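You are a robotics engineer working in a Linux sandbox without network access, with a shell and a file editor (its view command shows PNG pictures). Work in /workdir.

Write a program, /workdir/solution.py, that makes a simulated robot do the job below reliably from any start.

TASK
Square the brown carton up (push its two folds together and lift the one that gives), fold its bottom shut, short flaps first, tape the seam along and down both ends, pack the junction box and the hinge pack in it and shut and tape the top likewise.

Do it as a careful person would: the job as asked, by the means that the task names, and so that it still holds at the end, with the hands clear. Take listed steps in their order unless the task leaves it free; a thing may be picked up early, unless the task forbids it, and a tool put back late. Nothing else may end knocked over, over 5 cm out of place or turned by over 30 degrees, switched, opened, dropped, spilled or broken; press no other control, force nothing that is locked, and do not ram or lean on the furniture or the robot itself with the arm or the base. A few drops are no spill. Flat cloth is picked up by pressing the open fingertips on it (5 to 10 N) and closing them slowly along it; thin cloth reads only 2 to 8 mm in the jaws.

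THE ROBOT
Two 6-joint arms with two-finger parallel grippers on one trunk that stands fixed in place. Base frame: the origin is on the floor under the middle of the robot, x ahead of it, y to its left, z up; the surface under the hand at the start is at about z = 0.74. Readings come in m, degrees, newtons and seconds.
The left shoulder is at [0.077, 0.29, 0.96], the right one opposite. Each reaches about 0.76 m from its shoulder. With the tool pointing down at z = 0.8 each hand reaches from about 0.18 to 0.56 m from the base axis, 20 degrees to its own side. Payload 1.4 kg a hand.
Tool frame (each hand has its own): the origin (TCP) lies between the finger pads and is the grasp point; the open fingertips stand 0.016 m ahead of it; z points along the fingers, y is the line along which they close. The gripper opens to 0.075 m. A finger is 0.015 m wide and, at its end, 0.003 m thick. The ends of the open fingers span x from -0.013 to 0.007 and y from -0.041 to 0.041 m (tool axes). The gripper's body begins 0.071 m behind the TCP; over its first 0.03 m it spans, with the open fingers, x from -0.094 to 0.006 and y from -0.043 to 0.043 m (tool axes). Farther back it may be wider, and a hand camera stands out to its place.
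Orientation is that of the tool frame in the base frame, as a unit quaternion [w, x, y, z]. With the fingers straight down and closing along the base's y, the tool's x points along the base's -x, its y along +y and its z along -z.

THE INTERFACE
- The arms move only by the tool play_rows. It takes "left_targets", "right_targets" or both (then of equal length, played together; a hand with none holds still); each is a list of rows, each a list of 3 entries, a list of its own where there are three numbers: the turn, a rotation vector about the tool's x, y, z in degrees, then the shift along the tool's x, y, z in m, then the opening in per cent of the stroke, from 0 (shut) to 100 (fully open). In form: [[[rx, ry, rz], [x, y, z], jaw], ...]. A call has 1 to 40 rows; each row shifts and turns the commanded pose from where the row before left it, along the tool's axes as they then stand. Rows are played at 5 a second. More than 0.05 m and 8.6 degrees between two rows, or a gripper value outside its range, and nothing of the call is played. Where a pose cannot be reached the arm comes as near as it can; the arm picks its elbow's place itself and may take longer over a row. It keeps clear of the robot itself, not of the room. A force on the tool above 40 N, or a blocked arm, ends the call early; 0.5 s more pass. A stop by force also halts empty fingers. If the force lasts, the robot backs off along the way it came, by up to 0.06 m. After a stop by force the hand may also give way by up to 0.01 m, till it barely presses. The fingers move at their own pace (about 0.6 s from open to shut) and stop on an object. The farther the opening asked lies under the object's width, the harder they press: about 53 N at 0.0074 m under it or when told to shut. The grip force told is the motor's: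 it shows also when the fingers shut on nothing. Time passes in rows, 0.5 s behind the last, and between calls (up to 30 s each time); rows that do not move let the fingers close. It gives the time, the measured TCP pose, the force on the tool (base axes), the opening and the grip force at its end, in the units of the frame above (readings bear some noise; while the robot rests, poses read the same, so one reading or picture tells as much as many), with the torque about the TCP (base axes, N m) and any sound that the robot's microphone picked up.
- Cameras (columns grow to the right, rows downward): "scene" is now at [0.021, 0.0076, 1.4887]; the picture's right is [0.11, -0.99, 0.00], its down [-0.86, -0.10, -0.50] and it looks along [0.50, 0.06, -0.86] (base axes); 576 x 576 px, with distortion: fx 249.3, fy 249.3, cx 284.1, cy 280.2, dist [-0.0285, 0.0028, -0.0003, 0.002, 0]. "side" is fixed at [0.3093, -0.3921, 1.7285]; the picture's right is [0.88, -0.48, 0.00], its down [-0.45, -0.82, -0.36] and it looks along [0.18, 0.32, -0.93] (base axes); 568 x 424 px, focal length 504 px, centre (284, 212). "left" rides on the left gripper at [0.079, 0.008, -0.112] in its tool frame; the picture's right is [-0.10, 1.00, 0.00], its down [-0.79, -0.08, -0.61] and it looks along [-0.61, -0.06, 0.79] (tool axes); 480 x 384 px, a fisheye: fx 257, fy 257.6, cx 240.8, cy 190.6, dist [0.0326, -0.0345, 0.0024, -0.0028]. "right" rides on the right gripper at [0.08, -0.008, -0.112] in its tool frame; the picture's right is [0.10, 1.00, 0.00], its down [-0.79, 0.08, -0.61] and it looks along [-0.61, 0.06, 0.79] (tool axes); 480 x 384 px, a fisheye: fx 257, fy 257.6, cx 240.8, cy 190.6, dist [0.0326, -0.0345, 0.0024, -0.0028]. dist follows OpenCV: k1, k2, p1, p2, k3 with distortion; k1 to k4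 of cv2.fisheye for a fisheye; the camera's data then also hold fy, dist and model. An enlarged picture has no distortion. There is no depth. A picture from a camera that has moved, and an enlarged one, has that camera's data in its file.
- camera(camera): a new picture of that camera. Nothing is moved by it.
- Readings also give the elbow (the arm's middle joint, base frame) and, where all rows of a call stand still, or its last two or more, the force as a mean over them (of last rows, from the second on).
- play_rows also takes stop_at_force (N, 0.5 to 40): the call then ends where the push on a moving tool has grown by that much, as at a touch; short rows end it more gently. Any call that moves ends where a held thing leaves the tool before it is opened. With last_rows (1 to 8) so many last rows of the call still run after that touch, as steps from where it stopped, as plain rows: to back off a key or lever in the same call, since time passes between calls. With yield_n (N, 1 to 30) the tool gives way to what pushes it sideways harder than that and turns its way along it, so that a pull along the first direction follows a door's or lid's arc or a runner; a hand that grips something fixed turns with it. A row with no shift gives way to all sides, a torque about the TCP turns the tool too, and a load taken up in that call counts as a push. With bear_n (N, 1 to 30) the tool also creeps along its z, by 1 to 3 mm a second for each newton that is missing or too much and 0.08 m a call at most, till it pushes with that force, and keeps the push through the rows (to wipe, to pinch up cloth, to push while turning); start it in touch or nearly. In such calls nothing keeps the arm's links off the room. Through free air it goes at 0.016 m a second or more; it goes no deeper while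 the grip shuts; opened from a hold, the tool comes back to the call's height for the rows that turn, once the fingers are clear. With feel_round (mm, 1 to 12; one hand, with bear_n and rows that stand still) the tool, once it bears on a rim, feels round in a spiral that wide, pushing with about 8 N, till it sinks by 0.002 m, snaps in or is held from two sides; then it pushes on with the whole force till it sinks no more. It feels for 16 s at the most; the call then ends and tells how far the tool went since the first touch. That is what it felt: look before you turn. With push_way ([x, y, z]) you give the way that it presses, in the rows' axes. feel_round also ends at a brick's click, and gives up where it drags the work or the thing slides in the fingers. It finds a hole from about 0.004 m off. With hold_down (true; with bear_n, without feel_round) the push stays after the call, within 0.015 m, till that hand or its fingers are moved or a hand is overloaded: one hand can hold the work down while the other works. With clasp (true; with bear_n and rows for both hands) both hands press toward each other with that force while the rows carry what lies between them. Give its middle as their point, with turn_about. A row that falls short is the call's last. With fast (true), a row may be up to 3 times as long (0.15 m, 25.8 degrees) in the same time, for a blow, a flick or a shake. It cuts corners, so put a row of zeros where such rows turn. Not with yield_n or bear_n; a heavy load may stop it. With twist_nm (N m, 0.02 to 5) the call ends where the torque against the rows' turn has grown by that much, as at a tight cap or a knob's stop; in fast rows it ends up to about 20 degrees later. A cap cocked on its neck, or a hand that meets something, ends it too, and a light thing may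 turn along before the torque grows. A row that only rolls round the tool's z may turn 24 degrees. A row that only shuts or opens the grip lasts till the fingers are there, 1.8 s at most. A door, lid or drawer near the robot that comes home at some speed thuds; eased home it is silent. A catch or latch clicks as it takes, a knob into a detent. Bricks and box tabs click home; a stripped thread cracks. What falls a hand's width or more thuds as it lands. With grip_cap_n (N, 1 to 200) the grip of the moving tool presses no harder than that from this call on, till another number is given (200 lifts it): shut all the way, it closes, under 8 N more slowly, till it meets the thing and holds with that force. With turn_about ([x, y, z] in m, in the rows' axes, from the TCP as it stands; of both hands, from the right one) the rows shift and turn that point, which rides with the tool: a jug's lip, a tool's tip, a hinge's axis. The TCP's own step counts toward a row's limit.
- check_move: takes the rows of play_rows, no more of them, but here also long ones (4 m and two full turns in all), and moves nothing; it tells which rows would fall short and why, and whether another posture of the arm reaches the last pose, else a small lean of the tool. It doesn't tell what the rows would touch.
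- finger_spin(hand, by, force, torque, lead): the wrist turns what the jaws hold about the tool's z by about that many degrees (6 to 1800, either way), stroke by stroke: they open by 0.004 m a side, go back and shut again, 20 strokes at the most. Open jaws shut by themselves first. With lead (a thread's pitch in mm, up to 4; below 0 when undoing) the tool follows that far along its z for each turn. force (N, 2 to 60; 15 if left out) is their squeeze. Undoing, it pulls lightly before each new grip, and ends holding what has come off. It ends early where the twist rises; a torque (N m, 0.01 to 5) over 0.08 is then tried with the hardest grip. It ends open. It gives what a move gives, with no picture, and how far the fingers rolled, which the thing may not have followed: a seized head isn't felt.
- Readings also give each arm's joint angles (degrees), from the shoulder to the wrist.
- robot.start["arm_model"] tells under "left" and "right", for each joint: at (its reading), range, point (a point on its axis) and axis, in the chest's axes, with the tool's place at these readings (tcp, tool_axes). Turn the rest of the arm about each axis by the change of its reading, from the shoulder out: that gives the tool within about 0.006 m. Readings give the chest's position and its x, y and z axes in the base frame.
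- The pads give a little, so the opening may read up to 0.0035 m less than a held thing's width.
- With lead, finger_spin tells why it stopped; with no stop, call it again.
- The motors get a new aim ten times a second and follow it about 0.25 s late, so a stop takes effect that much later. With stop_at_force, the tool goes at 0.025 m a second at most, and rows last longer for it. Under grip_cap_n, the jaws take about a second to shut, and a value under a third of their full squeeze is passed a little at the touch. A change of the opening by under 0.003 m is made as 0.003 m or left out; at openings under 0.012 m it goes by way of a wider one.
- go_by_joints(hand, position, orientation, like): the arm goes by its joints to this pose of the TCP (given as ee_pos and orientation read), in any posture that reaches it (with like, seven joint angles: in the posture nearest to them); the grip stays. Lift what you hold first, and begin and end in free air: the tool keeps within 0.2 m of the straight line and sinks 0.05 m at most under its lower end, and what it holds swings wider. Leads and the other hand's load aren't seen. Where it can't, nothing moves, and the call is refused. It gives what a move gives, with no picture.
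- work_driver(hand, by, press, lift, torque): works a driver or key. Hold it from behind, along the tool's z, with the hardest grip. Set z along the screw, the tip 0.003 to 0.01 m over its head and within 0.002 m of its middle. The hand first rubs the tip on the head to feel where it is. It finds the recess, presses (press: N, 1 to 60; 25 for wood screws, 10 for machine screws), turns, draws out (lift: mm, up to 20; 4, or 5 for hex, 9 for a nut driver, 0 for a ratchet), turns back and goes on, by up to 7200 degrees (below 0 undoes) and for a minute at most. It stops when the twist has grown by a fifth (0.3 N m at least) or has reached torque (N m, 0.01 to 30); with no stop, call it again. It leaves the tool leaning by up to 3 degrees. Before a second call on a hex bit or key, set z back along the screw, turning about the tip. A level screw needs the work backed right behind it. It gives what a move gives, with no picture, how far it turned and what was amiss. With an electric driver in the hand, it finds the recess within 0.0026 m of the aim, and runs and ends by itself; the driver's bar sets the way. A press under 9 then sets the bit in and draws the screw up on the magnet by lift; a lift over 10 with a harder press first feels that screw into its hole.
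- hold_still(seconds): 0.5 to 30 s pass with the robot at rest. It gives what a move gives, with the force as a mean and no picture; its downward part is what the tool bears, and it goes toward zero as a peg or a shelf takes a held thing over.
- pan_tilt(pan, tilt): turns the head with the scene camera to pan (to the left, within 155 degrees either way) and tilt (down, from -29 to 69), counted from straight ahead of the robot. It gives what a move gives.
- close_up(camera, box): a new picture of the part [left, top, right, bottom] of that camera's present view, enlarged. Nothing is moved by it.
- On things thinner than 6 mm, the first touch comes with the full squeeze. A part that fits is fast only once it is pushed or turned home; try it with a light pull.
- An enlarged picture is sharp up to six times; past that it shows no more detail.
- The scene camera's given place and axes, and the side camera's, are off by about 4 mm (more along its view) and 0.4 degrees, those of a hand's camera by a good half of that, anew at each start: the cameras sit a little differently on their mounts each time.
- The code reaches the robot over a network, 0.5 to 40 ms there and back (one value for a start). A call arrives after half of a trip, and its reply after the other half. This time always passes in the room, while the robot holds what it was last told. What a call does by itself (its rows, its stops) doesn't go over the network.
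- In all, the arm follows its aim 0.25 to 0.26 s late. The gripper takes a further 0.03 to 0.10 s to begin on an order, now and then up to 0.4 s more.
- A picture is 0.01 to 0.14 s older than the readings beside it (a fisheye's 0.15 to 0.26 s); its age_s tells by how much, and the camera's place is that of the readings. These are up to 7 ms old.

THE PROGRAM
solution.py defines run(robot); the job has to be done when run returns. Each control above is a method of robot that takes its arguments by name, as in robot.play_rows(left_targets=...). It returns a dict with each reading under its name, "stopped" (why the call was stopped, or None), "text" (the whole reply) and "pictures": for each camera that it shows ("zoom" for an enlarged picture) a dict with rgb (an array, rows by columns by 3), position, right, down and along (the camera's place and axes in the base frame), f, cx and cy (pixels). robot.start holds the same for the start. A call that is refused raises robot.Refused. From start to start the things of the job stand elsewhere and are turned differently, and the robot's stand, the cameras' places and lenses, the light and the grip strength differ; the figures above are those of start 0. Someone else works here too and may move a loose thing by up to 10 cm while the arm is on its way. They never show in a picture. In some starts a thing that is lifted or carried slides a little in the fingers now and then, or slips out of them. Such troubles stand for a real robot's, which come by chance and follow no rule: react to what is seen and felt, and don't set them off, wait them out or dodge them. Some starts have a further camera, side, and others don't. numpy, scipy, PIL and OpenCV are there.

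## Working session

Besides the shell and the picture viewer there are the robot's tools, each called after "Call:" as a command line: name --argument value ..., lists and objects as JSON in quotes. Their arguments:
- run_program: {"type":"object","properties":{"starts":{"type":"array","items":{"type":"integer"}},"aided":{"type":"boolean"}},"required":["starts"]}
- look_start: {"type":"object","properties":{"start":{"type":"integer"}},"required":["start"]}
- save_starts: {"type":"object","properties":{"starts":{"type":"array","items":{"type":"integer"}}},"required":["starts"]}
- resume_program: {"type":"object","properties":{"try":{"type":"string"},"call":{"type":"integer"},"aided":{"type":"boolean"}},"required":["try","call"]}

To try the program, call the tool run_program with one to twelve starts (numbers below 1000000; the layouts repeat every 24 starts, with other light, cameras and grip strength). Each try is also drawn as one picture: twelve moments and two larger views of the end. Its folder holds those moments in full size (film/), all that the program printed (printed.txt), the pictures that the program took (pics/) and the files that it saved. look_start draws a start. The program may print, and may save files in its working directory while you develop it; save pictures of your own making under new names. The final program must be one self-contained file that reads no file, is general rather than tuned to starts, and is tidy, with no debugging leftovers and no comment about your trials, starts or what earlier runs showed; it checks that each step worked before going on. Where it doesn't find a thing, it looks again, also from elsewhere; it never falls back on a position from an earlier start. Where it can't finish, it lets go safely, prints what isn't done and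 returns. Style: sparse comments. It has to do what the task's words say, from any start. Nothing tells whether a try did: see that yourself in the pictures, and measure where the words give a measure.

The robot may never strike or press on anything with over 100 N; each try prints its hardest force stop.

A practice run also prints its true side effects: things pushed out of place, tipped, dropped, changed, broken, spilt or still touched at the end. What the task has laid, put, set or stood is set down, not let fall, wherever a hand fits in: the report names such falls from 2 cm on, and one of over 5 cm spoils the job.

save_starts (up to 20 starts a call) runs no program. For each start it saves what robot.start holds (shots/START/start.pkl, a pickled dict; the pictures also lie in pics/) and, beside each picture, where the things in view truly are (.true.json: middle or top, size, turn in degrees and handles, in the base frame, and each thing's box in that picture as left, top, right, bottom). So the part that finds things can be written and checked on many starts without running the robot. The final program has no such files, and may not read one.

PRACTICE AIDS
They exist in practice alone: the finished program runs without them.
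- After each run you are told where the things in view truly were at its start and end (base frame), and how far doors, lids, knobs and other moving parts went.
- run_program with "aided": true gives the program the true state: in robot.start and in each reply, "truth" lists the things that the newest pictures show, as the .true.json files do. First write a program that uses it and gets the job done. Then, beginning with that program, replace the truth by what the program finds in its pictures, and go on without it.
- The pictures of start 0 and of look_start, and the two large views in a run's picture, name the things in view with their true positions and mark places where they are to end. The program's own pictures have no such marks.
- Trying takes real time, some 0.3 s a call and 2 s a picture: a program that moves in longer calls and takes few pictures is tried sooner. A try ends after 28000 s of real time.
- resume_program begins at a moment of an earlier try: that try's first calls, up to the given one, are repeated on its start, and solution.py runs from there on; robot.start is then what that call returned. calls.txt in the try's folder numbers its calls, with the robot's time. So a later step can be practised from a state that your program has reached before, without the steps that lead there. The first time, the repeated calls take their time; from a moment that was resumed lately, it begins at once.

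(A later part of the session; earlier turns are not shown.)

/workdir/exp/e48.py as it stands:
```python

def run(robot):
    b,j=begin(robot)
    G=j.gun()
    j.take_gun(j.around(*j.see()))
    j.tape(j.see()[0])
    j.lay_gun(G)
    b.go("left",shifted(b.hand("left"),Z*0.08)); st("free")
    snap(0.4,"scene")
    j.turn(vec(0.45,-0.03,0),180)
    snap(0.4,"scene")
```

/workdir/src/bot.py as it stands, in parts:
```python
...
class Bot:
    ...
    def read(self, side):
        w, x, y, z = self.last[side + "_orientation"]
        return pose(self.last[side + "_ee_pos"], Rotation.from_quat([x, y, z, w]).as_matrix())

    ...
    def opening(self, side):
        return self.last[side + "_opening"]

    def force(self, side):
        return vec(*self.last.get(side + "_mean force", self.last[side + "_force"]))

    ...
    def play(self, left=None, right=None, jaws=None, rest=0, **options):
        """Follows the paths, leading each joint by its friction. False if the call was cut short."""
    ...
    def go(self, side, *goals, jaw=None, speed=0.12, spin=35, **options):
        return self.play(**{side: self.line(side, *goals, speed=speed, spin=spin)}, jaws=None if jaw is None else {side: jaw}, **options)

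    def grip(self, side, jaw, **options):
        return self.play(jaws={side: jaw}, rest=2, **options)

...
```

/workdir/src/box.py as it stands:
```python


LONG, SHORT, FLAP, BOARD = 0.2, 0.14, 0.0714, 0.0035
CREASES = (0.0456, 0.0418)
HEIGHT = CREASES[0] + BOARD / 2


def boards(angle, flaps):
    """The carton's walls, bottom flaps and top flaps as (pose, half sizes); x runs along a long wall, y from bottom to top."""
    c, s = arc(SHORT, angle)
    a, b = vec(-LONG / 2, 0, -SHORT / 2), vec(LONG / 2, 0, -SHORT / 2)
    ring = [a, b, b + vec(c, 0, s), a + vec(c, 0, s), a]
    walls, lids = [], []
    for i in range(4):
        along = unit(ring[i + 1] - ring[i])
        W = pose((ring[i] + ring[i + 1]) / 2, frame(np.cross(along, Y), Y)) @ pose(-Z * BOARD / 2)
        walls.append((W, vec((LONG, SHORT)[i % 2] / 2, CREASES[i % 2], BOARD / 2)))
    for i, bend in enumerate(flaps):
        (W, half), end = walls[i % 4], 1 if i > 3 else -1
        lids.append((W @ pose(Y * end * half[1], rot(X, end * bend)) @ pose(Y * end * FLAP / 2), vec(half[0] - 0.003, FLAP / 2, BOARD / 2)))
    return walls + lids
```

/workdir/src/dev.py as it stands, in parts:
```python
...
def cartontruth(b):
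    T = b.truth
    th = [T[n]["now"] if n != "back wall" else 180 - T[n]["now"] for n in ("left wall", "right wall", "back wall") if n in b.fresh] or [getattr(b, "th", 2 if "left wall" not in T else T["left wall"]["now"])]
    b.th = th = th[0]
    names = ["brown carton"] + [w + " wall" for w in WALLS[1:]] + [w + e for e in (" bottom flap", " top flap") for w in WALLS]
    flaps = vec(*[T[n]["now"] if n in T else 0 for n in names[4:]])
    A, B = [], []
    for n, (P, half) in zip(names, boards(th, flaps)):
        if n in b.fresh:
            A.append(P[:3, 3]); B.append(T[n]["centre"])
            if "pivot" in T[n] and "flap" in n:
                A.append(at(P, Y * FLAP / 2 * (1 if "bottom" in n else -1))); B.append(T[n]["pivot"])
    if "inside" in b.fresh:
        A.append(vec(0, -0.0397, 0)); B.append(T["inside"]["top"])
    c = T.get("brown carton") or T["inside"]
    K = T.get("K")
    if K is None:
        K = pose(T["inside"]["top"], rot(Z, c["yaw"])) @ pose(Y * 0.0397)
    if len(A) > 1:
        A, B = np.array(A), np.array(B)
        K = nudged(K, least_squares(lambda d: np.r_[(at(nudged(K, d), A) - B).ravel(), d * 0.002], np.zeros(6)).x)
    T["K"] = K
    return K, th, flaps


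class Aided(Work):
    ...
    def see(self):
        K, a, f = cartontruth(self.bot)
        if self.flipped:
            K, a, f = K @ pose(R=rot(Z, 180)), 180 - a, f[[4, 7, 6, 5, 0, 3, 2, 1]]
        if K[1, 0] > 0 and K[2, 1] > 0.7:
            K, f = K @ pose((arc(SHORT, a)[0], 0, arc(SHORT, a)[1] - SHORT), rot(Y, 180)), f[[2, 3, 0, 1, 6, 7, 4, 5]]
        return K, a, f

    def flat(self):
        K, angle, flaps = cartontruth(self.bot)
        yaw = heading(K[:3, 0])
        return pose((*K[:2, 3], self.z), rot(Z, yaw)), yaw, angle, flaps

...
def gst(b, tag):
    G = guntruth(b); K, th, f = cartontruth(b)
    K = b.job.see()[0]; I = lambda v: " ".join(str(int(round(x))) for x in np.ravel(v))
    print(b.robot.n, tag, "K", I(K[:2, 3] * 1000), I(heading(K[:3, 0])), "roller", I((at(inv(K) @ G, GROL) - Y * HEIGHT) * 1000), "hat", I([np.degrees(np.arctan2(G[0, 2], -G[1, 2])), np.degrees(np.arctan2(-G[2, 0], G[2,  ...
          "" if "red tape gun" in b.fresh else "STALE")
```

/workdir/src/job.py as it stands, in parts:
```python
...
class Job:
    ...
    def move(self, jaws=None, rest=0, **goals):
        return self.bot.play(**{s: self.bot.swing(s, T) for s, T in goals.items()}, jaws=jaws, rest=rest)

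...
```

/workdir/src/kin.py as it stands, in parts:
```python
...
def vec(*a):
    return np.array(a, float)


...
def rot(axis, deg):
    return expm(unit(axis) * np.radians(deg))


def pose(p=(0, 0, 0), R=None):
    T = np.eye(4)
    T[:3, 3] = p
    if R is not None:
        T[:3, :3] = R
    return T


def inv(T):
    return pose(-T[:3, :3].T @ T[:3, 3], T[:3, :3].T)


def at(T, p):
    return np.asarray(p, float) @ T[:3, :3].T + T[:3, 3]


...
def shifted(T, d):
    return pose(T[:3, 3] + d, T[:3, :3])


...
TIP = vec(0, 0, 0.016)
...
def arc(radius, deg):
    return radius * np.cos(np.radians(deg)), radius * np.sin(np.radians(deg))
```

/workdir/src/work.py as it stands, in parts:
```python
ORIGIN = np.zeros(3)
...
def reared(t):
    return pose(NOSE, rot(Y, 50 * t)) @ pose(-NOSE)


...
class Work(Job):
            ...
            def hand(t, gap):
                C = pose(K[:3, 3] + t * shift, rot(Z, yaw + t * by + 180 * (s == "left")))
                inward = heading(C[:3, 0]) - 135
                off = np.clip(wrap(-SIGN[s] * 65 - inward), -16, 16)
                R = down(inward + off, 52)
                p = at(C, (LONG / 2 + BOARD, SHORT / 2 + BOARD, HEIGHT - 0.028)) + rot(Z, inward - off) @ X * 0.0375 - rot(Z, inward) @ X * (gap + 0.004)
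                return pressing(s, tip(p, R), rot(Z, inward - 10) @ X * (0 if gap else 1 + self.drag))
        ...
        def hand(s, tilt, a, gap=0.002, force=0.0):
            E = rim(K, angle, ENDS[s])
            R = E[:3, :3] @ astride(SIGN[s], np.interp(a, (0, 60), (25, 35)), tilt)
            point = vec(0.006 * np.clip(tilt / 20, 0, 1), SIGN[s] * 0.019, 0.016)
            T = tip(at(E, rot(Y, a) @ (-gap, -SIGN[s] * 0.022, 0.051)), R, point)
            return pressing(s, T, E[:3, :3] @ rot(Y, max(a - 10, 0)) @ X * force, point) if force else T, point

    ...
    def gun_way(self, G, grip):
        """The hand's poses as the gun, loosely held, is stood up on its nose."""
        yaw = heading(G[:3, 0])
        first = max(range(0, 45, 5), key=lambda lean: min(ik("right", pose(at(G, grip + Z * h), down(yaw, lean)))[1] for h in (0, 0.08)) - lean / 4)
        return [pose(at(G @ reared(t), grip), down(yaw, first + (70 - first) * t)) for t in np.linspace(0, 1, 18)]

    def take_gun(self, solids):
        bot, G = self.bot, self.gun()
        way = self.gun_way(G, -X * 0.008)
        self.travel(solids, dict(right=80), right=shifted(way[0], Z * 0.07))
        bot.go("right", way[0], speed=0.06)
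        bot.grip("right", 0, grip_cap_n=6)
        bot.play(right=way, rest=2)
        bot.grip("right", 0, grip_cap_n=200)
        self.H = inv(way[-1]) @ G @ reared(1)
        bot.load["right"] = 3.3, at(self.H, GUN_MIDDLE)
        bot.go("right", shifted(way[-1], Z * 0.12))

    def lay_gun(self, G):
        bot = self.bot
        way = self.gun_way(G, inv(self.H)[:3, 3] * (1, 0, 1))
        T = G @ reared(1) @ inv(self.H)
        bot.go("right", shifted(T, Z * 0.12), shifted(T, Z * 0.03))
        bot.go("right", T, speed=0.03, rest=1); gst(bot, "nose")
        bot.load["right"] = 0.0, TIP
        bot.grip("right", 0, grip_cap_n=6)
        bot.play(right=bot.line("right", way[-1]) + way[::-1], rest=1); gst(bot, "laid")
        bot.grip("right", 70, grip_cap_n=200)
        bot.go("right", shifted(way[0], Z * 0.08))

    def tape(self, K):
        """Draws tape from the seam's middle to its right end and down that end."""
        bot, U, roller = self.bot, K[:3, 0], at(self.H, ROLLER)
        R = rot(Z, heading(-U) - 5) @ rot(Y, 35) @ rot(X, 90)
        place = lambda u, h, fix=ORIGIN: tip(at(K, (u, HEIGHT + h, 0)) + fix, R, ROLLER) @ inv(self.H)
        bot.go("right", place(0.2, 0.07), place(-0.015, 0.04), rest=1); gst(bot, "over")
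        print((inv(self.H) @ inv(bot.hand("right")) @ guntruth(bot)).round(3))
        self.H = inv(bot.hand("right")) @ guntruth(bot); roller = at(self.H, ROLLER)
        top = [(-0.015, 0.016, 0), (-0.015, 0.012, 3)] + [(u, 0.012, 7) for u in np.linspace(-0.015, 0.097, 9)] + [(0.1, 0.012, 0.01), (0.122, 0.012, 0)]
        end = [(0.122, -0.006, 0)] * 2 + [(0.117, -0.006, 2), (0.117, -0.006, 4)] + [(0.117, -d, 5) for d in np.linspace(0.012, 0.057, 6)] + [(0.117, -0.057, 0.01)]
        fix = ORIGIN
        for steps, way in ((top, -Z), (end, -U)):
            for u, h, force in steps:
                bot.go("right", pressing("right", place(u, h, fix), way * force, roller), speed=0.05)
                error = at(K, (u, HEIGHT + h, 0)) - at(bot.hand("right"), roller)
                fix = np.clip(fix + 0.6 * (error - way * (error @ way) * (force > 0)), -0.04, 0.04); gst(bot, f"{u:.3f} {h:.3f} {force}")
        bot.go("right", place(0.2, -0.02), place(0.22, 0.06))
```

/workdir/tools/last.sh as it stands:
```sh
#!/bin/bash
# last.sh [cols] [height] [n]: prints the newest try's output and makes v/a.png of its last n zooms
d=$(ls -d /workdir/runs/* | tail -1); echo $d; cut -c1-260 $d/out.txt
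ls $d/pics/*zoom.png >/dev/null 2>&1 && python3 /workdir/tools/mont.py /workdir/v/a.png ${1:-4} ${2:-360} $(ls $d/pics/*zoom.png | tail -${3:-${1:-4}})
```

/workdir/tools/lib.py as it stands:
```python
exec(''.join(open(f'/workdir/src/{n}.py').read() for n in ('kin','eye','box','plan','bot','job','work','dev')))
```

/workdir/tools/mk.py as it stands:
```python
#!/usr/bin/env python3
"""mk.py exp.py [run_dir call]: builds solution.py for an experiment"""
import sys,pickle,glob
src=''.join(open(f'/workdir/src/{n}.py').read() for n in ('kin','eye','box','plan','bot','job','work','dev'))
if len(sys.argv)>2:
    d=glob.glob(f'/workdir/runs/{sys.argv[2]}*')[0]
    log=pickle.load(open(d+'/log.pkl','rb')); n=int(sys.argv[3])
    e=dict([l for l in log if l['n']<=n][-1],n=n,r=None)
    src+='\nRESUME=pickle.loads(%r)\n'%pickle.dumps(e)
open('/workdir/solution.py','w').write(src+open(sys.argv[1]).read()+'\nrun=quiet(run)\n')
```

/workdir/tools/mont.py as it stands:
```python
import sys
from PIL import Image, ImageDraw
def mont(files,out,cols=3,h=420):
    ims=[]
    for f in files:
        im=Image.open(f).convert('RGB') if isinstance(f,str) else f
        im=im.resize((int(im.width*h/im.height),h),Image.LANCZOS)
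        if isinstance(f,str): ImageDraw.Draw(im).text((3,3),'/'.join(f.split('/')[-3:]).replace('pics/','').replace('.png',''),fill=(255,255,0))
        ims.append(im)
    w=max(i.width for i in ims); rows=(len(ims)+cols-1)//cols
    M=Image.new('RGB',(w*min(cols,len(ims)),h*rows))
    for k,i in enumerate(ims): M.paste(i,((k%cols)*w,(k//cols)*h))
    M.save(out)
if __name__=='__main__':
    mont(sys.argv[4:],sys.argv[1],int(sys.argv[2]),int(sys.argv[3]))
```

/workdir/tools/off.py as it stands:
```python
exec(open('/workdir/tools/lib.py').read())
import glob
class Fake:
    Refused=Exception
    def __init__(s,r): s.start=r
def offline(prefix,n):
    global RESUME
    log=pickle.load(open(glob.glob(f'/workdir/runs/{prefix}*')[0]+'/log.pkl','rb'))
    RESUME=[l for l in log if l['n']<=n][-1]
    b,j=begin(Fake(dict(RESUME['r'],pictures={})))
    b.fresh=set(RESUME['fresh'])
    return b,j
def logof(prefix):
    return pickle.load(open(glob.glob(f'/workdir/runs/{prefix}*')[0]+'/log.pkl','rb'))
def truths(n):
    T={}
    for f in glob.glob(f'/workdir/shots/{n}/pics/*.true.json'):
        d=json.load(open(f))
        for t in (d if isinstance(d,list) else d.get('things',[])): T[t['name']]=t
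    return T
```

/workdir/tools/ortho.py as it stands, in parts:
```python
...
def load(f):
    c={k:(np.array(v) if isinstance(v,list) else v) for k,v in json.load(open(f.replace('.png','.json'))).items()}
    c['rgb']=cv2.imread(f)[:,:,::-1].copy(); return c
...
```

Call:
resume_program --try "086_start10" --call 116 --aided true

```text
start 10: the program ran to its end; ended at 274 s after 31 calls; force stops 0; side effects: carton back bottom is still touched; carton front bottom is still touched; tape gun is still touched; picture: runs/087_start10/film.png
truly, at the start (base frame, m): brown carton middle [0.485, -0.015, 0.75], turned -84.0 degrees; junction box middle [0.399, 0.188, 0.769], turned -84.0 degrees; brown carton inside top [0.446, -0.019, 0.822], turned -84.0 degrees; hinge pack middle [0.544, 0.283, 0.765], turned 23.0 degrees; brown carton right bottom flap middle [0.425, -0.192, 0.753], turned to -0.0 degrees (shut 90.0, open 0.0); red tape gun middle [0.555, -0.399, 0.777], turned 6.0 degrees; brown carton back bottom flap middle [0.418, -0.162, 0.759], turned to 0.0 degrees (shut 90.0, open 0.0); brown carton back wall middle [0.499, -0.154, 0.759], turned to 178.0 degrees (shut 90.0, open 0.0)
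truly, at the end (base frame, m): brown carton middle [0.358, -0.027, 0.865], turned -107.0 degrees; junction box middle [0.392, 0.347, 0.769], turned -85.0 degrees; brown carton inside top [0.427, -0.048, 0.904], turned -107.0 degrees; hinge pack middle [0.544, 0.283, 0.765], turned 23.0 degrees; brown carton left bottom flap middle [0.444, 0.014, 0.907], turned to 90.0 degrees (shut 90.0, open 0.0); brown carton left wall middle [0.456, 0.048, 0.865], turned to 88.3 degrees (shut 90.0, open 0.0); brown carton front bottom flap middle [0.392, -0.037, 0.91], turned to 90.3 degrees (shut 90.0, open 0.0); brown carton back bottom flap middle [0.46, -0.062, 0.91], turned to 90.4 degrees (shut 90.0, open 0.0); brown carton back wall middle [0.494, -0.072, 0.865], turned to 91.7 degrees (shut 90.0, open 0.0); red tape gun middle [0.368, -0.244, 0.97], turned 68.0 degrees; brown carton left top flap middle [0.456, 0.049, 0.787], turned to -1.2 degrees (shut 90.0, open 0.0); brown carton right bottom flap middle [0.408, -0.113, 0.906], turned to 90.9 degrees (shut 90.0, open 0.0); brown carton front top flap middle [0.358, -0.027, 0.784], turned to 1.0 degrees (shut 90.0, open 0.0); brown carton back top flap middle [0.494, -0.072, 0.784], turned to 0.8 degrees (shut 90.0, open 0.0); brown carton right wall middle [0.397, -0.147, 0.865], turned to 88.3 degrees (shut 90.0, open 0.0); brown carton right top flap middle [0.397, -0.146, 0.787], turned to 1.1 degrees (shut 90.0, open 0.0)
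truly, parts that move: brown carton right bottom flap turns from 90 (shut) to 0 (open) degrees: -0 at the start, -0 to 153.7 on the way, 90.9 at the end; brown carton back bottom flap turns from 90 (shut) to 0 (open) degrees: 0 at the start, -4.4 to 90.4 on the way, 90.4 at the end; brown carton back wall turns from 90 (shut) to 0 (open) degrees: 178 at the start, 90.2 to 178 on the way, 91.7 at the end; brown carton left bottom flap turns from 90 (shut) to 0 (open) degrees: 54.4 at the start, 54.4 to 94.2 on the way, 90 at the end; brown carton front bottom flap turns from 90 (shut) to 0 (open) degrees: 1 at the start, 1 to 90.3 on the way, 90.3 at the end; brown carton left wall turns from 90 (shut) to 0 (open) degrees: 87.4 at the start, 87.4 to 89.8 on the way, 88.3 at the end; brown carton right wall turns from 90 (shut) to 0 (open) degrees: 87.4 at the start, 87.4 to 89.8 on the way, 88.3 at the end; brown carton right top flap turns from 90 (shut) to 0 (open) degrees: 1.1 at the start, 1.1 to 1.1 on the way, 1.1 at the end
```

```bash
cd /workdir; tools/last.sh 5 400
```

```text
/workdir/runs/087_start10
123 over K 425 -51 -107 roller -5 29 -44 hat 59 36 85 F 1 -1 -2 
[[ 0.98  -0.    -0.2    0.002]
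 [ 0.002  1.     0.008 -0.002]
 [ 0.2   -0.009  0.98   0.005]
 [ 0.     0.     0.     1.   ]]
124 -0.015 0.016 0 K 425 -51 -107 roller -14 12 -3 hat 67 35 91 F -2 2 -6 
>> heard: rip 125 -0.015 0.012 3 K 425 -51 -107 roller -17 13 -1 hat 68 35 90 F 1 -2 2 
126 -0.015 0.012 7 K 425 -51 -107 roller -17 11 0 hat 68 35 90 F 0 -1 8 
127 -0.001 0.012 7 K 425 -51 -107 roller -9 10 4 hat 68 35 90 F 0 2 2 
>> heard: rip 128 0.013 0.012 7 K 425 -51 -107 roller 4 11 7 hat 69 34 91 F 0 2 1 
129 0.027 0.012 7 K 425 -51 -107 roller 18 12 4 hat 68 34 91 F 0 3 2 
>> heard: rip 130 0.041 0.012 7 K 425 -51 -107 roller 34 12 3 hat 69 34 91 F 0 2 0 
131 0.055 0.012 7 K 425 -51 -107 roller 50 11 0 hat 68 35 91 F -1 3 0 
132 0.069 0.012 7 K 425 -51 -107 roller 62 12 0 hat 68 34 91 F -1 2 1 
>> heard: rip 133 0.083 0.012 7 K 425 -51 -107 roller 78 11 0 hat 68 35 91 F -1 3 2 
>> heard: rip 134 0.097 0.012 7 K 425 -51 -107 roller 92 11 -2 hat 68 35 90 F 0 2 0 
135 0.100 0.012 0.01 K 425 -51 -107 roller 94 12 7 hat 67 35 92 F -1 3 -7 
136 0.122 0.012 0 K 425 -51 -107 roller 125 3 6 hat 68 36 91 F -1 4 -6 
137 0.122 -0.006 0 K 425 -51 -107 roller 124 -11 5 hat 67 36 92 F 0 -2 -2 
138 0.122 -0.006 0 K 425 -51 -107 roller 122 -10 8 hat 68 36 92 F 0 0 -6 
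>> heard: rip 139 0.117 -0.006 2 K 425 -51 -107 roller 115 -6 14 hat 68 36 93 F -1 -5 -2 
140 0.117 -0.006 4 K 426 -51 -107 roller 114 -10 14 hat 68 36 94 F -1 -4 -4 
>> heard: rip 141 0.117 -0.012 5 K 426 -50 -107 roller 115 -20 8 hat 68 36 93 F -2 -5 -4 
142 0.117 -0.021 5 K 426 -50 -107 roller 115 -28 4 hat 67 36 93 F -2 -5 -3 
>> heard: rip 143 0.117 -0.030 5 K 426 -51 -107 roller 115 -41 9 hat 68 37 93 F 0 -7 -2 
144 0.117 -0.039 5 K 425 -51 -107 roller 115 -53 8 hat 68 37 93 F -1 -6 -2 
145 0.117 -0.048 5 K 425 -51 -107 roller 115 -57 7 hat 67 37 93 F -1 -6 -2 
146 0.117 -0.057 5 K 425 -51 -107 roller 115 -67 8 hat 68 37 93 F -2 -4 -3 
147 0.117 -0.057 0.01 K 425 -51 -107 roller 120 -69 -7 hat 67 38 91 F 1 0 -4 
!! limit right -29.3 [-56.  17. -26. 117. -55. -34.]
Traceback (most recent call last):
  File "solution.py", line 1049, in run
    fn(robot)
    ~~^^^^^^^
  File "solution.py", line 1164, in run
    j.tape(j.see()[0])
    ~~~~~~^^^^^^^^^^^^
  File "solution.py", line 952, in tape
    bot.go("right", place(0.2, -0.02), place(0.22, 0.06))
    ~~~~~~^^^^^^^^^^^^^^^^^^^^^^^^^^^^^^^^^^^^^^^^^^^^^^^
  File "solution.py", line 500, in go
    return self.play(**{side: self.line(side, *goals, speed=speed, spin=spin)}, jaws=None if jaw is None else {side: jaw}, **options)
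           ~~~~~~~~~^^^^^^^^^^^^^^^^^^^^^^^^^^^^^^^^^^^^^^^^^^^^^^^^^^^^^^^^^^^^^^^^^^^^^^^^^^^^^^^^^^^^^^^^^^^^^^^^^^^^^^^^^^^^^^^^^
  File "solution.py", line 460, in play
    if margin < -10: raise Halt("out of reach")
                     ^^^^^^^^^^^^^^^^^^^^^^^^^^
<run_path>.Halt: out of reach
```

View /workdir/v/a.png

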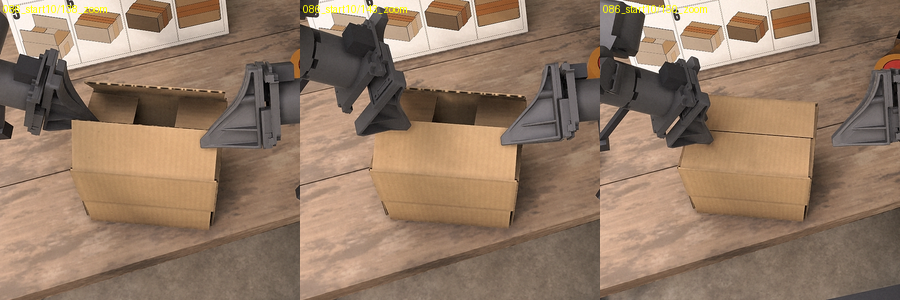

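```bash
cd /workdir; cat > /tmp/a.py <<'E'
exec(open('/workdir/tools/off.py').read())
for n in list(range(118,126))+[135,147]:
    b,j=offline('087',n)
    g=b.truth["red tape gun"]; d=vec(*g['centre'])-g['handles'][0]; T=b.hand("right"); L=d@T[:3,:3]
    print(n,g['tilt'],g['foot_top_z'],'beta',-np.degrees(np.arctan2(L[0],L[2])).round(),'lean',np.degrees(np.arccos(-T[2,2])).round(),at(inv(T),g['handles'][0]).round(3),(T-b.cmd['right'])[:3,3].round(3),b.opening("right"),b.last["right_finger_force"],b.force("right"))
E
python3 /tmp/a.py
```

```text
118 0 [0.748, 0.806] beta 66.0 lean 24.0 [-0.011 -0.     0.002] [-0.003 -0.    -0.003] 0.0598 0.1 [-1.3  0.2  1.7]
119 0 [0.748, 0.806] beta 66.0 lean 24.0 [-0.009  0.003  0.   ] [-0.001 -0.002 -0.004] 0.0221 5.1 [-0.58  0.61  1.53]
120 43 [0.743, 0.996] beta -19.0 lean 66.0 [ 0.003 -0.002  0.009] [-0.006  0.    -0.022] 0.0221 5.5 [-3.74  1.32 -1.56]
121 43 [0.743, 0.997] beta -19.0 lean 66.0 [ 0.004 -0.002  0.008] [-0.006  0.    -0.022] 0.0218 48.4 [-3.56  0.81 -1.27]
122 39 [0.885, 1.127] beta -19.0 lean 69.0 [ 0.004 -0.004  0.01 ] [ 0.002  0.001 -0.009] 0.0218 48.4 [ 0.4  0.5 -6.1]
123 85 [0.922, 1.206] beta -19.0 lean 58.0 [ 0.001 -0.002  0.011] [-0.001  0.    -0.007] 0.0218 48.9 [ 1.1 -1.3 -2.4]
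124 91 [0.907, 1.187] beta -19.0 lean 56.0 [ 0.003 -0.002  0.013] [ 0.003 -0.002 -0.002] 0.0218 48.6 [-2.1  2.4 -5.8]
125 90 [0.907, 1.186] beta -18.0 lean 56.0 [ 0.003 -0.002  0.012] [0.007 0.007 0.021] 0.0218 48.4 [ 1.2 -2.   2.3]
135 92 [0.907, 1.187] beta -19.0 lean 56.0 [ 0.005 -0.005  0.011] [-0.    -0.001  0.001] 0.0218 48.0 [-0.6  2.6 -6.7]
147 91 [0.827, 1.113] beta -18.0 lean 56.0 [ 0.006 -0.003  0.012] [ 0.002 -0.005 -0.003] 0.0221 49.7 [ 1.  -0.2 -4.4]
```

```bash
cd /workdir; python3 - <<'E'
s=open('src/work.py').read()
s=s.replace("first + (70 - first) * t","first + (75 - first) * t").replace("rot(Y, 50 * t)","rot(Y, 52 * t)").replace("self.gun_way(G, -X * 0.008)","self.gun_way(G, vec(-0.003, 0, -0.003))")
s=s.replace('''        bot.play(right=way, rest=2)
        bot.grip("right", 0, grip_cap_n=200)''','''        bot.load["right"] = 2.2, ORIGIN
        bot.play(right=way, rest=2)
        bot.grip("right", 0, grip_cap_n=200)''')
s=s.replace('''bot.go("right", shifted(way[-1], Z * 0.12))''','''bot.go("right", shifted(way[-1], Z * 0.12)); gst(bot, "lifted")''')
s=s.replace('''        bot.go("right", shifted(T, Z * 0.12), shifted(T, Z * 0.03))
''','''        self.move(right=shifted(T, Z * 0.12))
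        bot.go("right", shifted(T, Z * 0.03))
''').replace('''        bot.load["right"] = 0.0, TIP
        bot.grip("right", 0, grip_cap_n=6)
''','''        bot.load["right"] = 1.0, ORIGIN
        bot.grip("right", 0, grip_cap_n=6)
''').replace('''        bot.grip("right", 70, grip_cap_n=200)''','''        bot.load["right"] = 0.0, TIP
        bot.grip("right", 70, grip_cap_n=200)''')
s=s.replace('''bot.go("right", place(0.2, 0.07), place(-0.015, 0.04), rest=1)''','''self.move(right=place(0.12, 0.07))
        bot.go("right", place(-0.015, 0.04), rest=1)''').replace("place(0.2, -0.02), place(0.22, 0.06)","place(0.135, -0.05), place(0.135, 0.07)").replace("fix + 0.6 * (","fix + 0.45 * (")
s=s.replace('''        return pose((*K[:2, 3], self.z), rot(Z, yaw)), yaw''','''        return pose((*at(K, -X * arc(SHORT / 2, angle)[0])[:2], self.z), rot(Z, yaw)), yaw''')
open('src/work.py','w').write(s)
s=open('src/box.py').read()
s=s.replace("a, b = vec(-LONG / 2, 0, -SHORT / 2), vec(LONG / 2, 0, -SHORT / 2)","a, b = vec(-LONG - c, 0, -SHORT) / 2, vec(LONG - c, 0, -SHORT) / 2")
open('src/box.py','w').write(s)
s=open('src/dev.py').read()
s=s.replace("A.append(vec(0, -0.0397, 0))","A.append(vec(-arc(SHORT / 2, th)[0], -0.0397, 0))").replace("pose((arc(SHORT, a)[0], 0, arc","pose((0, 0, arc")
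s=s.replace('''        return pose((*K[:2, 3], self.z), rot(Z, yaw)), yaw''','''        return pose((*at(K, -X * arc(SHORT / 2, angle)[0])[:2], self.z), rot(Z, yaw)), yaw''')
open('src/dev.py','w').write(s)
E
python3 tools/mk.py exp/e48.py 086 116
```

```text
(no output)
```

Call:
resume_program --try "086_start10" --call 116 --aided true

```text
start 10: the program ran to its end; ended at 375 s after 69 calls; force stops 0; side effects: none; picture: runs/088_start10/film.png
truly, at the start (base frame, m): brown carton middle [0.485, -0.015, 0.75], turned -84.0 degrees; junction box middle [0.399, 0.188, 0.769], turned -84.0 degrees; brown carton inside top [0.446, -0.019, 0.822], turned -84.0 degrees; hinge pack middle [0.544, 0.283, 0.765], turned 23.0 degrees; brown carton right bottom flap middle [0.425, -0.192, 0.753], turned to -0.0 degrees (shut 90.0, open 0.0); red tape gun middle [0.555, -0.399, 0.777], turned 6.0 degrees; brown carton back bottom flap middle [0.418, -0.162, 0.759], turned to 0.0 degrees (shut 90.0, open 0.0); brown carton back wall middle [0.499, -0.154, 0.759], turned to 178.0 degrees (shut 90.0, open 0.0)
truly, at the end (base frame, m): brown carton middle [0.407, -0.075, 0.865], turned -42.0 degrees; junction box middle [0.392, 0.347, 0.769], turned -85.0 degrees; brown carton inside top [0.455, -0.021, 0.904], turned -42.0 degrees; hinge pack middle [0.544, 0.283, 0.765], turned 23.0 degrees; brown carton right wall middle [0.532, -0.09, 0.865], turned to 88.4 degrees (shut 90.0, open 0.0); brown carton left wall middle [0.38, 0.046, 0.865], turned to 88.4 degrees (shut 90.0, open 0.0); brown carton right bottom flap middle [0.506, -0.066, 0.906], turned to 90.7 degrees (shut 90.0, open 0.0); brown carton left bottom flap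 middle [0.406, 0.021, 0.907], turned to 89.9 degrees (shut 90.0, open 0.0); brown carton right top flap middle [0.531, -0.09, 0.787], turned to 1.1 degrees (shut 90.0, open 0.0); brown carton left top flap middle [0.38, 0.046, 0.787], turned to -1.2 degrees (shut 90.0, open 0.0); brown carton front bottom flap middle [0.43, -0.048, 0.91], turned to 90.2 degrees (shut 90.0, open 0.0); brown carton back bottom flap middle [0.482, 0.003, 0.91], turned to 90.2 degrees (shut 90.0, open 0.0); brown carton back wall middle [0.505, 0.03, 0.865], turned to 91.6 degrees (shut 90.0, open 0.0); brown carton front top flap middle [0.407, -0.075, 0.784], turned to 0.4 degrees (shut 90.0, open 0.0); leaflet middle [0.829, -0.04, 0.881], turned -84.0 degrees; red tape gun middle [0.565, -0.404, 0.777], turned 7.0 degrees
truly, parts that move: brown carton right bottom flap turns from 90 (shut) to 0 (open) degrees: -0 at the start, -0 to 91 on the way, 90.7 at the end; brown carton back bottom flap turns from 90 (shut) to 0 (open) degrees: 0 at the start, 0 to 90.4 on the way, 90.2 at the end; brown carton back wall turns from 90 (shut) to 0 (open) degrees: 178 at the start, 91.6 to 178 on the way, 91.6 at the end; brown carton left bottom flap turns from 90 (shut) to 0 (open) degrees: 90 at the start, 89.9 to 90.1 on the way, 89.9 at the end; brown carton left wall turns from 90 (shut) to 0 (open) degrees: 88.3 at the start, 88.3 to 88.4 on the way, 88.4 at the end; brown carton front bottom flap turns from 90 (shut) to 0 (open) degrees: 90.2 at the start, 90.2 to 90.3 on the way, 90.2 at the end; brown carton right wall turns from 90 (shut) to 0 (open) degrees: 88.3 at the start, 88.3 to 88.4 on the way, 88.4 at the end; brown carton left top flap turns from 90 (shut) to 0 (open) degrees: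 -1.2 at the start, -1.2 to -1.2 on the way, -1.2 at the end
```

```bash
cd /workdir; tools/last.sh 5 400
```

```text
/workdir/runs/088_start10
122 lifted K 426 -49 -107 roller 277 -26 -403 hat 97 90 53 F 0 0 -5 
124 over K 426 -49 -107 roller -15 27 7 hat 70 36 91 F 0 0 -2 
[[ 1.     0.003  0.013  0.004]
 [-0.003  1.     0.005 -0.002]
 [-0.013 -0.005  1.     0.003]
 [ 0.     0.     0.     1.   ]]
125 -0.015 0.016 0 K 426 -49 -107 roller -14 10 6 hat 69 36 91 F 1 0 -1 
>> heard: rip 126 -0.015 0.012 3 K 426 -49 -107 roller -17 12 5 hat 69 35 91 F 1 0 3 
127 -0.015 0.012 7 K 426 -49 -107 roller -15 11 5 hat 69 35 91 F 0 0 6 
128 -0.001 0.012 7 K 426 -49 -107 roller -8 11 7 hat 70 35 91 F 1 1 4 
>> heard: rip 129 0.013 0.012 7 K 426 -49 -107 roller 5 12 8 hat 70 34 91 F 0 2 1 
130 0.027 0.012 7 K 426 -49 -107 roller 23 11 6 hat 70 35 91 F -1 2 1 
>> heard: rip 131 0.041 0.012 7 K 426 -49 -107 roller 34 12 5 hat 70 34 92 F 0 3 1 
>> heard: rip 132 0.055 0.012 7 K 426 -49 -107 roller 49 12 3 hat 70 34 92 F -1 2 2 
133 0.069 0.012 7 K 426 -49 -107 roller 65 12 0 hat 69 34 92 F 0 2 0 
134 0.083 0.012 7 K 426 -49 -107 roller 81 11 -1 hat 69 35 91 F -1 3 0 
>> heard: rip 135 0.097 0.012 7 K 426 -49 -107 roller 94 12 -2 hat 69 34 91 F 0 3 0 
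136 0.100 0.012 0.01 K 426 -49 -107 roller 100 13 -6 hat 68 34 91 F 0 0 -6 
137 0.122 0.012 0 K 426 -49 -107 roller 129 4 -3 hat 68 36 91 F 0 2 -6 
138 0.122 -0.006 0 K 426 -49 -107 roller 127 -7 1 hat 68 36 91 F 1 -2 -3 
139 0.122 -0.006 0 K 426 -49 -107 roller 125 -4 -1 hat 68 35 91 F 0 -1 -5 
140 0.117 -0.006 2 K 426 -49 -107 roller 108 6 11 hat 68 33 92 F 0 -4 -1 
141 0.117 -0.006 4 K 427 -49 -107 roller 109 5 4 hat 68 34 91 F -3 -6 2 
142 0.117 -0.012 5 K 432 -48 -105 roller 108 6 6 hat 69 33 90 F -2 -8 3 
143 0.117 -0.021 5 K 434 -41 -105 roller 106 8 6 hat 70 31 88 F -1 -9 5 
144 0.117 -0.030 5 K 436 -28 -105 roller 106 8 5 hat 71 28 86 F -2 -11 8 
145 0.117 -0.039 5 K 438 -14 -106 roller 106 9 7 hat 71 23 86 F -3 -11 8 
146 0.117 -0.048 5 K 442 -10 -105 roller 107 7 4 hat 70 22 87 F -4 -10 10 
147 0.117 -0.057 5 K 444 -8 -105 roller 105 8 7 hat 71 20 87 F -5 -12 11 
148 0.117 -0.057 0.01 K 446 -9 -105 roller 107 7 4 hat 71 21 86 F -5 -5 9 
>> heard: snap 152 nose K 443 -8 -105 roller 338 -140 -388 hat 100 92 51 F 0 -1 -1 
154 laid K 443 -8 -105 roller 346 -138 -371 hat 8 1 0 F -4 0 6 
[157] free K[0.435 -0.003 0.865] ypr[-103 0 -90] th 88 FRBL [90 91 90 90 2 1 0 -1]
  margin left 39.0
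  margin right -2.0
[160] ready K[0.435 -0.003 0.865] ypr[-103 0 -90] th 88 L[-120 -17 -82] F[3 0 0] o74.9 R[124 -16 81] F[-6 0 0] o74.9
[161] clamped K[0.429 -0.003 0.865] ypr[-106 0 -90] th 88 L[-81 -24 -43] F[-4 2 0] o74.9 R[82 -20 51] F[6 -2 1] o74.9
[162] moved K[0.444 -0.029 0.865] ypr[-107 0 -90] th 88 L[-80 -23 -44] F[-3 3 1] o74.9 R[83 -19 51] F[-5 1 -1] o74.9
!! limit right -1.6 [   2.   55.  -38.   90.  -50. -110.]
[163] centred -104 [0.45 -0.03 0. ] K[0.444 -0.03 0.865] ypr[-107 0 -90] th 88 L[-117 -17 -85] F[3 -2 -1] o74.9 R[114 -12 113] F[-5 0 -1] o74.9
  att left 1.0 [-0.1 -0.9 -0.3] [ 0.2  0.3 -0.9]
  att right 0.99 [ 0.2  0.9 -0.3] [-0.4 -0.3 -0.9]
[164] ready K[0.444 -0.03 0.865] ypr[-107 0 -90] th 88 L[-130 -20 -41] F[-2 -1 1] o33.3 R[129 -18 40] F[3 -2 -1] o0.0
[165] turned -42 K[0.441 -0.024 0.865] ypr[-42 0 -90] th 88 L[-123 -21 -41] F[3 -2 -1] o0.0 R[139 -21 37] F[-5 0 0] o0.0
  att left 1.0 [ 0.2 -1.  -0.2] [-0.3  0.1 -0.9]
  att right 0.97 [ 0.2  0.9 -0.3] [-0.8  0.3  0.5]
[166] ready K[0.441 -0.024 0.865] ypr[-42 0 -90] th 88 L[-58 -17 100] F[0 1 1] o0.0 R[50 -18 -104] F[3 -1 -1] o0.0
[167] turned 48 K[0.443 -0.009 0.865] ypr[51 0 -90] th 88 L[-64 -19 98] F[2 -1 -2] o0.0 R[34 -20 -116] F[-6 0 0] o0.0
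  margin left 43.0
  margin right -2.0
[168] ready K[0.443 -0.009 0.865] ypr[51 0 -90] th 88 L[108 -15 96] F[0 0 0] o74.6 R[-127 -15 -75] F[0 0 0] o74.9
[169] clamped K[0.44 -0.011 0.865] ypr[49 0 -90] th 88 L[73 -21 59] F[-3 3 0] o74.9 R[-81 -20 -47] F[4 -2 0] o74.9
[170] moved K[0.454 -0.033 0.865] ypr[65 0 -90] th 88 L[77 -22 62] F[3 1 -1] o74.9 R[-77 -18 -54] F[-6 -1 0] o74.9
!! limit right -1.6 [   2.   55.  -38.   90.  -50. -110.]
[171] centred -104 [0.45 -0.03 0. ] K[0.451 -0.033 0.865] ypr[67 0 -90] th 88 L[107 -18 103] F[3 -1 0] o74.6 R[-99 -12 -117] F[-6 1 0] o74.9
  att left 1.0 [ 0.2 -1.  -0.2] [-0.1  0.2 -1. ]
  att right 0.99 [ 0.2  0.9 -0.3] [-0.4 -0.3 -0.9]
[172] ready K[0.451 -0.033 0.865] ypr[67 0 -90] th 88 L[131 -24 40] F[-2 -1 1] o35.8 R[-129 -17 -40] F[4 -2 -1] o0.0
[173] turned -42 K[0.455 -0.019 0.865] ypr[139 0 -90] th 88 L[125 -20 52] F[2 -2 -3] o0.0 R[-139 -19 -24] F[-4 0 0] o0.0
  att left 1.0 [ 0.2 -1.  -0.2] [-0.3  0.1 -0.9]
  att right 1.0 [ 0.2  0.9 -0.3] [-0.8  0.3  0.5]
[174] ready K[0.455 -0.019 0.865] ypr[139 0 -90] th 88 L[58 -18 -99] F[0 1 2] o0.0 R[-51 -18 102] F[2 -1 -2] o0.0
[175] turned 48 K[0.457 -0.008 0.865] ypr[-129 0 -90] th 88 L[61 -22 -97] F[1 -1 -3] o0.0 R[-39 -20 113] F[-5 1 2] o0.0
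  margin left 43.0
  margin right -2.0
[176] ready K[0.468 -0.008 0.865] ypr[-134 0 -90] th 88 L[-94 -20 -113] F[-3 -1 0] o74.9 R[128 -16 78] F[0 0 2] o74.9
[177] clamped K[0.488 0.001 0.865] ypr[-147 0 -90] th 88 L[-11 -22 -82] F[-3 1 -1] o74.9 R[99 -21 53] F[3 0 0] o74.9
[178] moved K[0.489 0. 0.865] ypr[-147 0 -90] th 88 L[23 -26 -79] F[5 0 -1] o74.9 R[82 -20 90] F[-5 2 -1] o74.9
!! limit right -1.6 [   2.   55.  -38.   90.  -50. -110.]
[179] centred -104 [0.45 -0.03 0. ] K[0.489 0. 0.865] ypr[-147 0 -90] th 88 L[20 -18 -138] F[3 0 -1] o74.9 R[67 -13 162] F[-6 0 0] o74.9
  margin left 28.0
  margin right -2.0
[180] ready K[0.489 0. 0.865] ypr[-147 0 -90] th 88 L[-109 -17 -97] F[-5 0 -1] o74.9 R[130 -13 80] F[2 0 0] o74.9
[181] clamped K[0.488 -0.003 0.865] ypr[-149 0 -90] th 88 L[-74 -19 -61] F[6 2 0] o74.9 R[79 -21 46] F[-3 -2 1] o74.9
[182] moved K[0.454 -0.036 0.865] ypr[-115 0 -90] th 88 L[-77 -21 -64] F[3 1 -1] o74.9 R[78 -18 53] F[-4 0 -1] o74.9
!! limit right -1.6 [   2.   55.  -38.   90.  -50. -110.]
[183] centred -104 [0.45 -0.03 0. ] K[0.452 -0.035 0.865] ypr[-114 0 -90] th 88 L[-108 -17 -107] F[3 -2 -1] o74.9 R[98 -14 114] F[-6 0 0] o74.9
  att left 1.0 [ 0.2 -1.  -0.2] [-0.1  0.2 -1. ]
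  att right 0.99 [ 0.2  0.9 -0.3] [-0.4 -0.3 -0.9]
[184] ready K[0.453 -0.035 0.865] ypr[-114 0 -90] th 88 L[-129 -23 -42] F[-4 0 2] o39.0 R[132 -16 36] F[3 -2 -1] o0.0
[185] turned -42 K[0.456 -0.022 0.865] ypr[-42 0 -90] th 88 L[-124 -20 -52] F[2 -1 -2] o0.0 R[140 -19 26] F[-6 0 1] o0.0
Traceback (most recent call last):
  File "solution.py", line 1053, in run
    fn(robot)
    ~~^^^^^^^
  File "solution.py", line 1172, in run
    j.turn(vec(0.45,-0.03,0),180)
    ~~~~~~^^^^^^^^^^^^^^^^^^^^^^^
  File "solution.py", line 774, in turn
    raise Halt("the carton does not turn")
<run_path>.Halt: the carton does not turn
```

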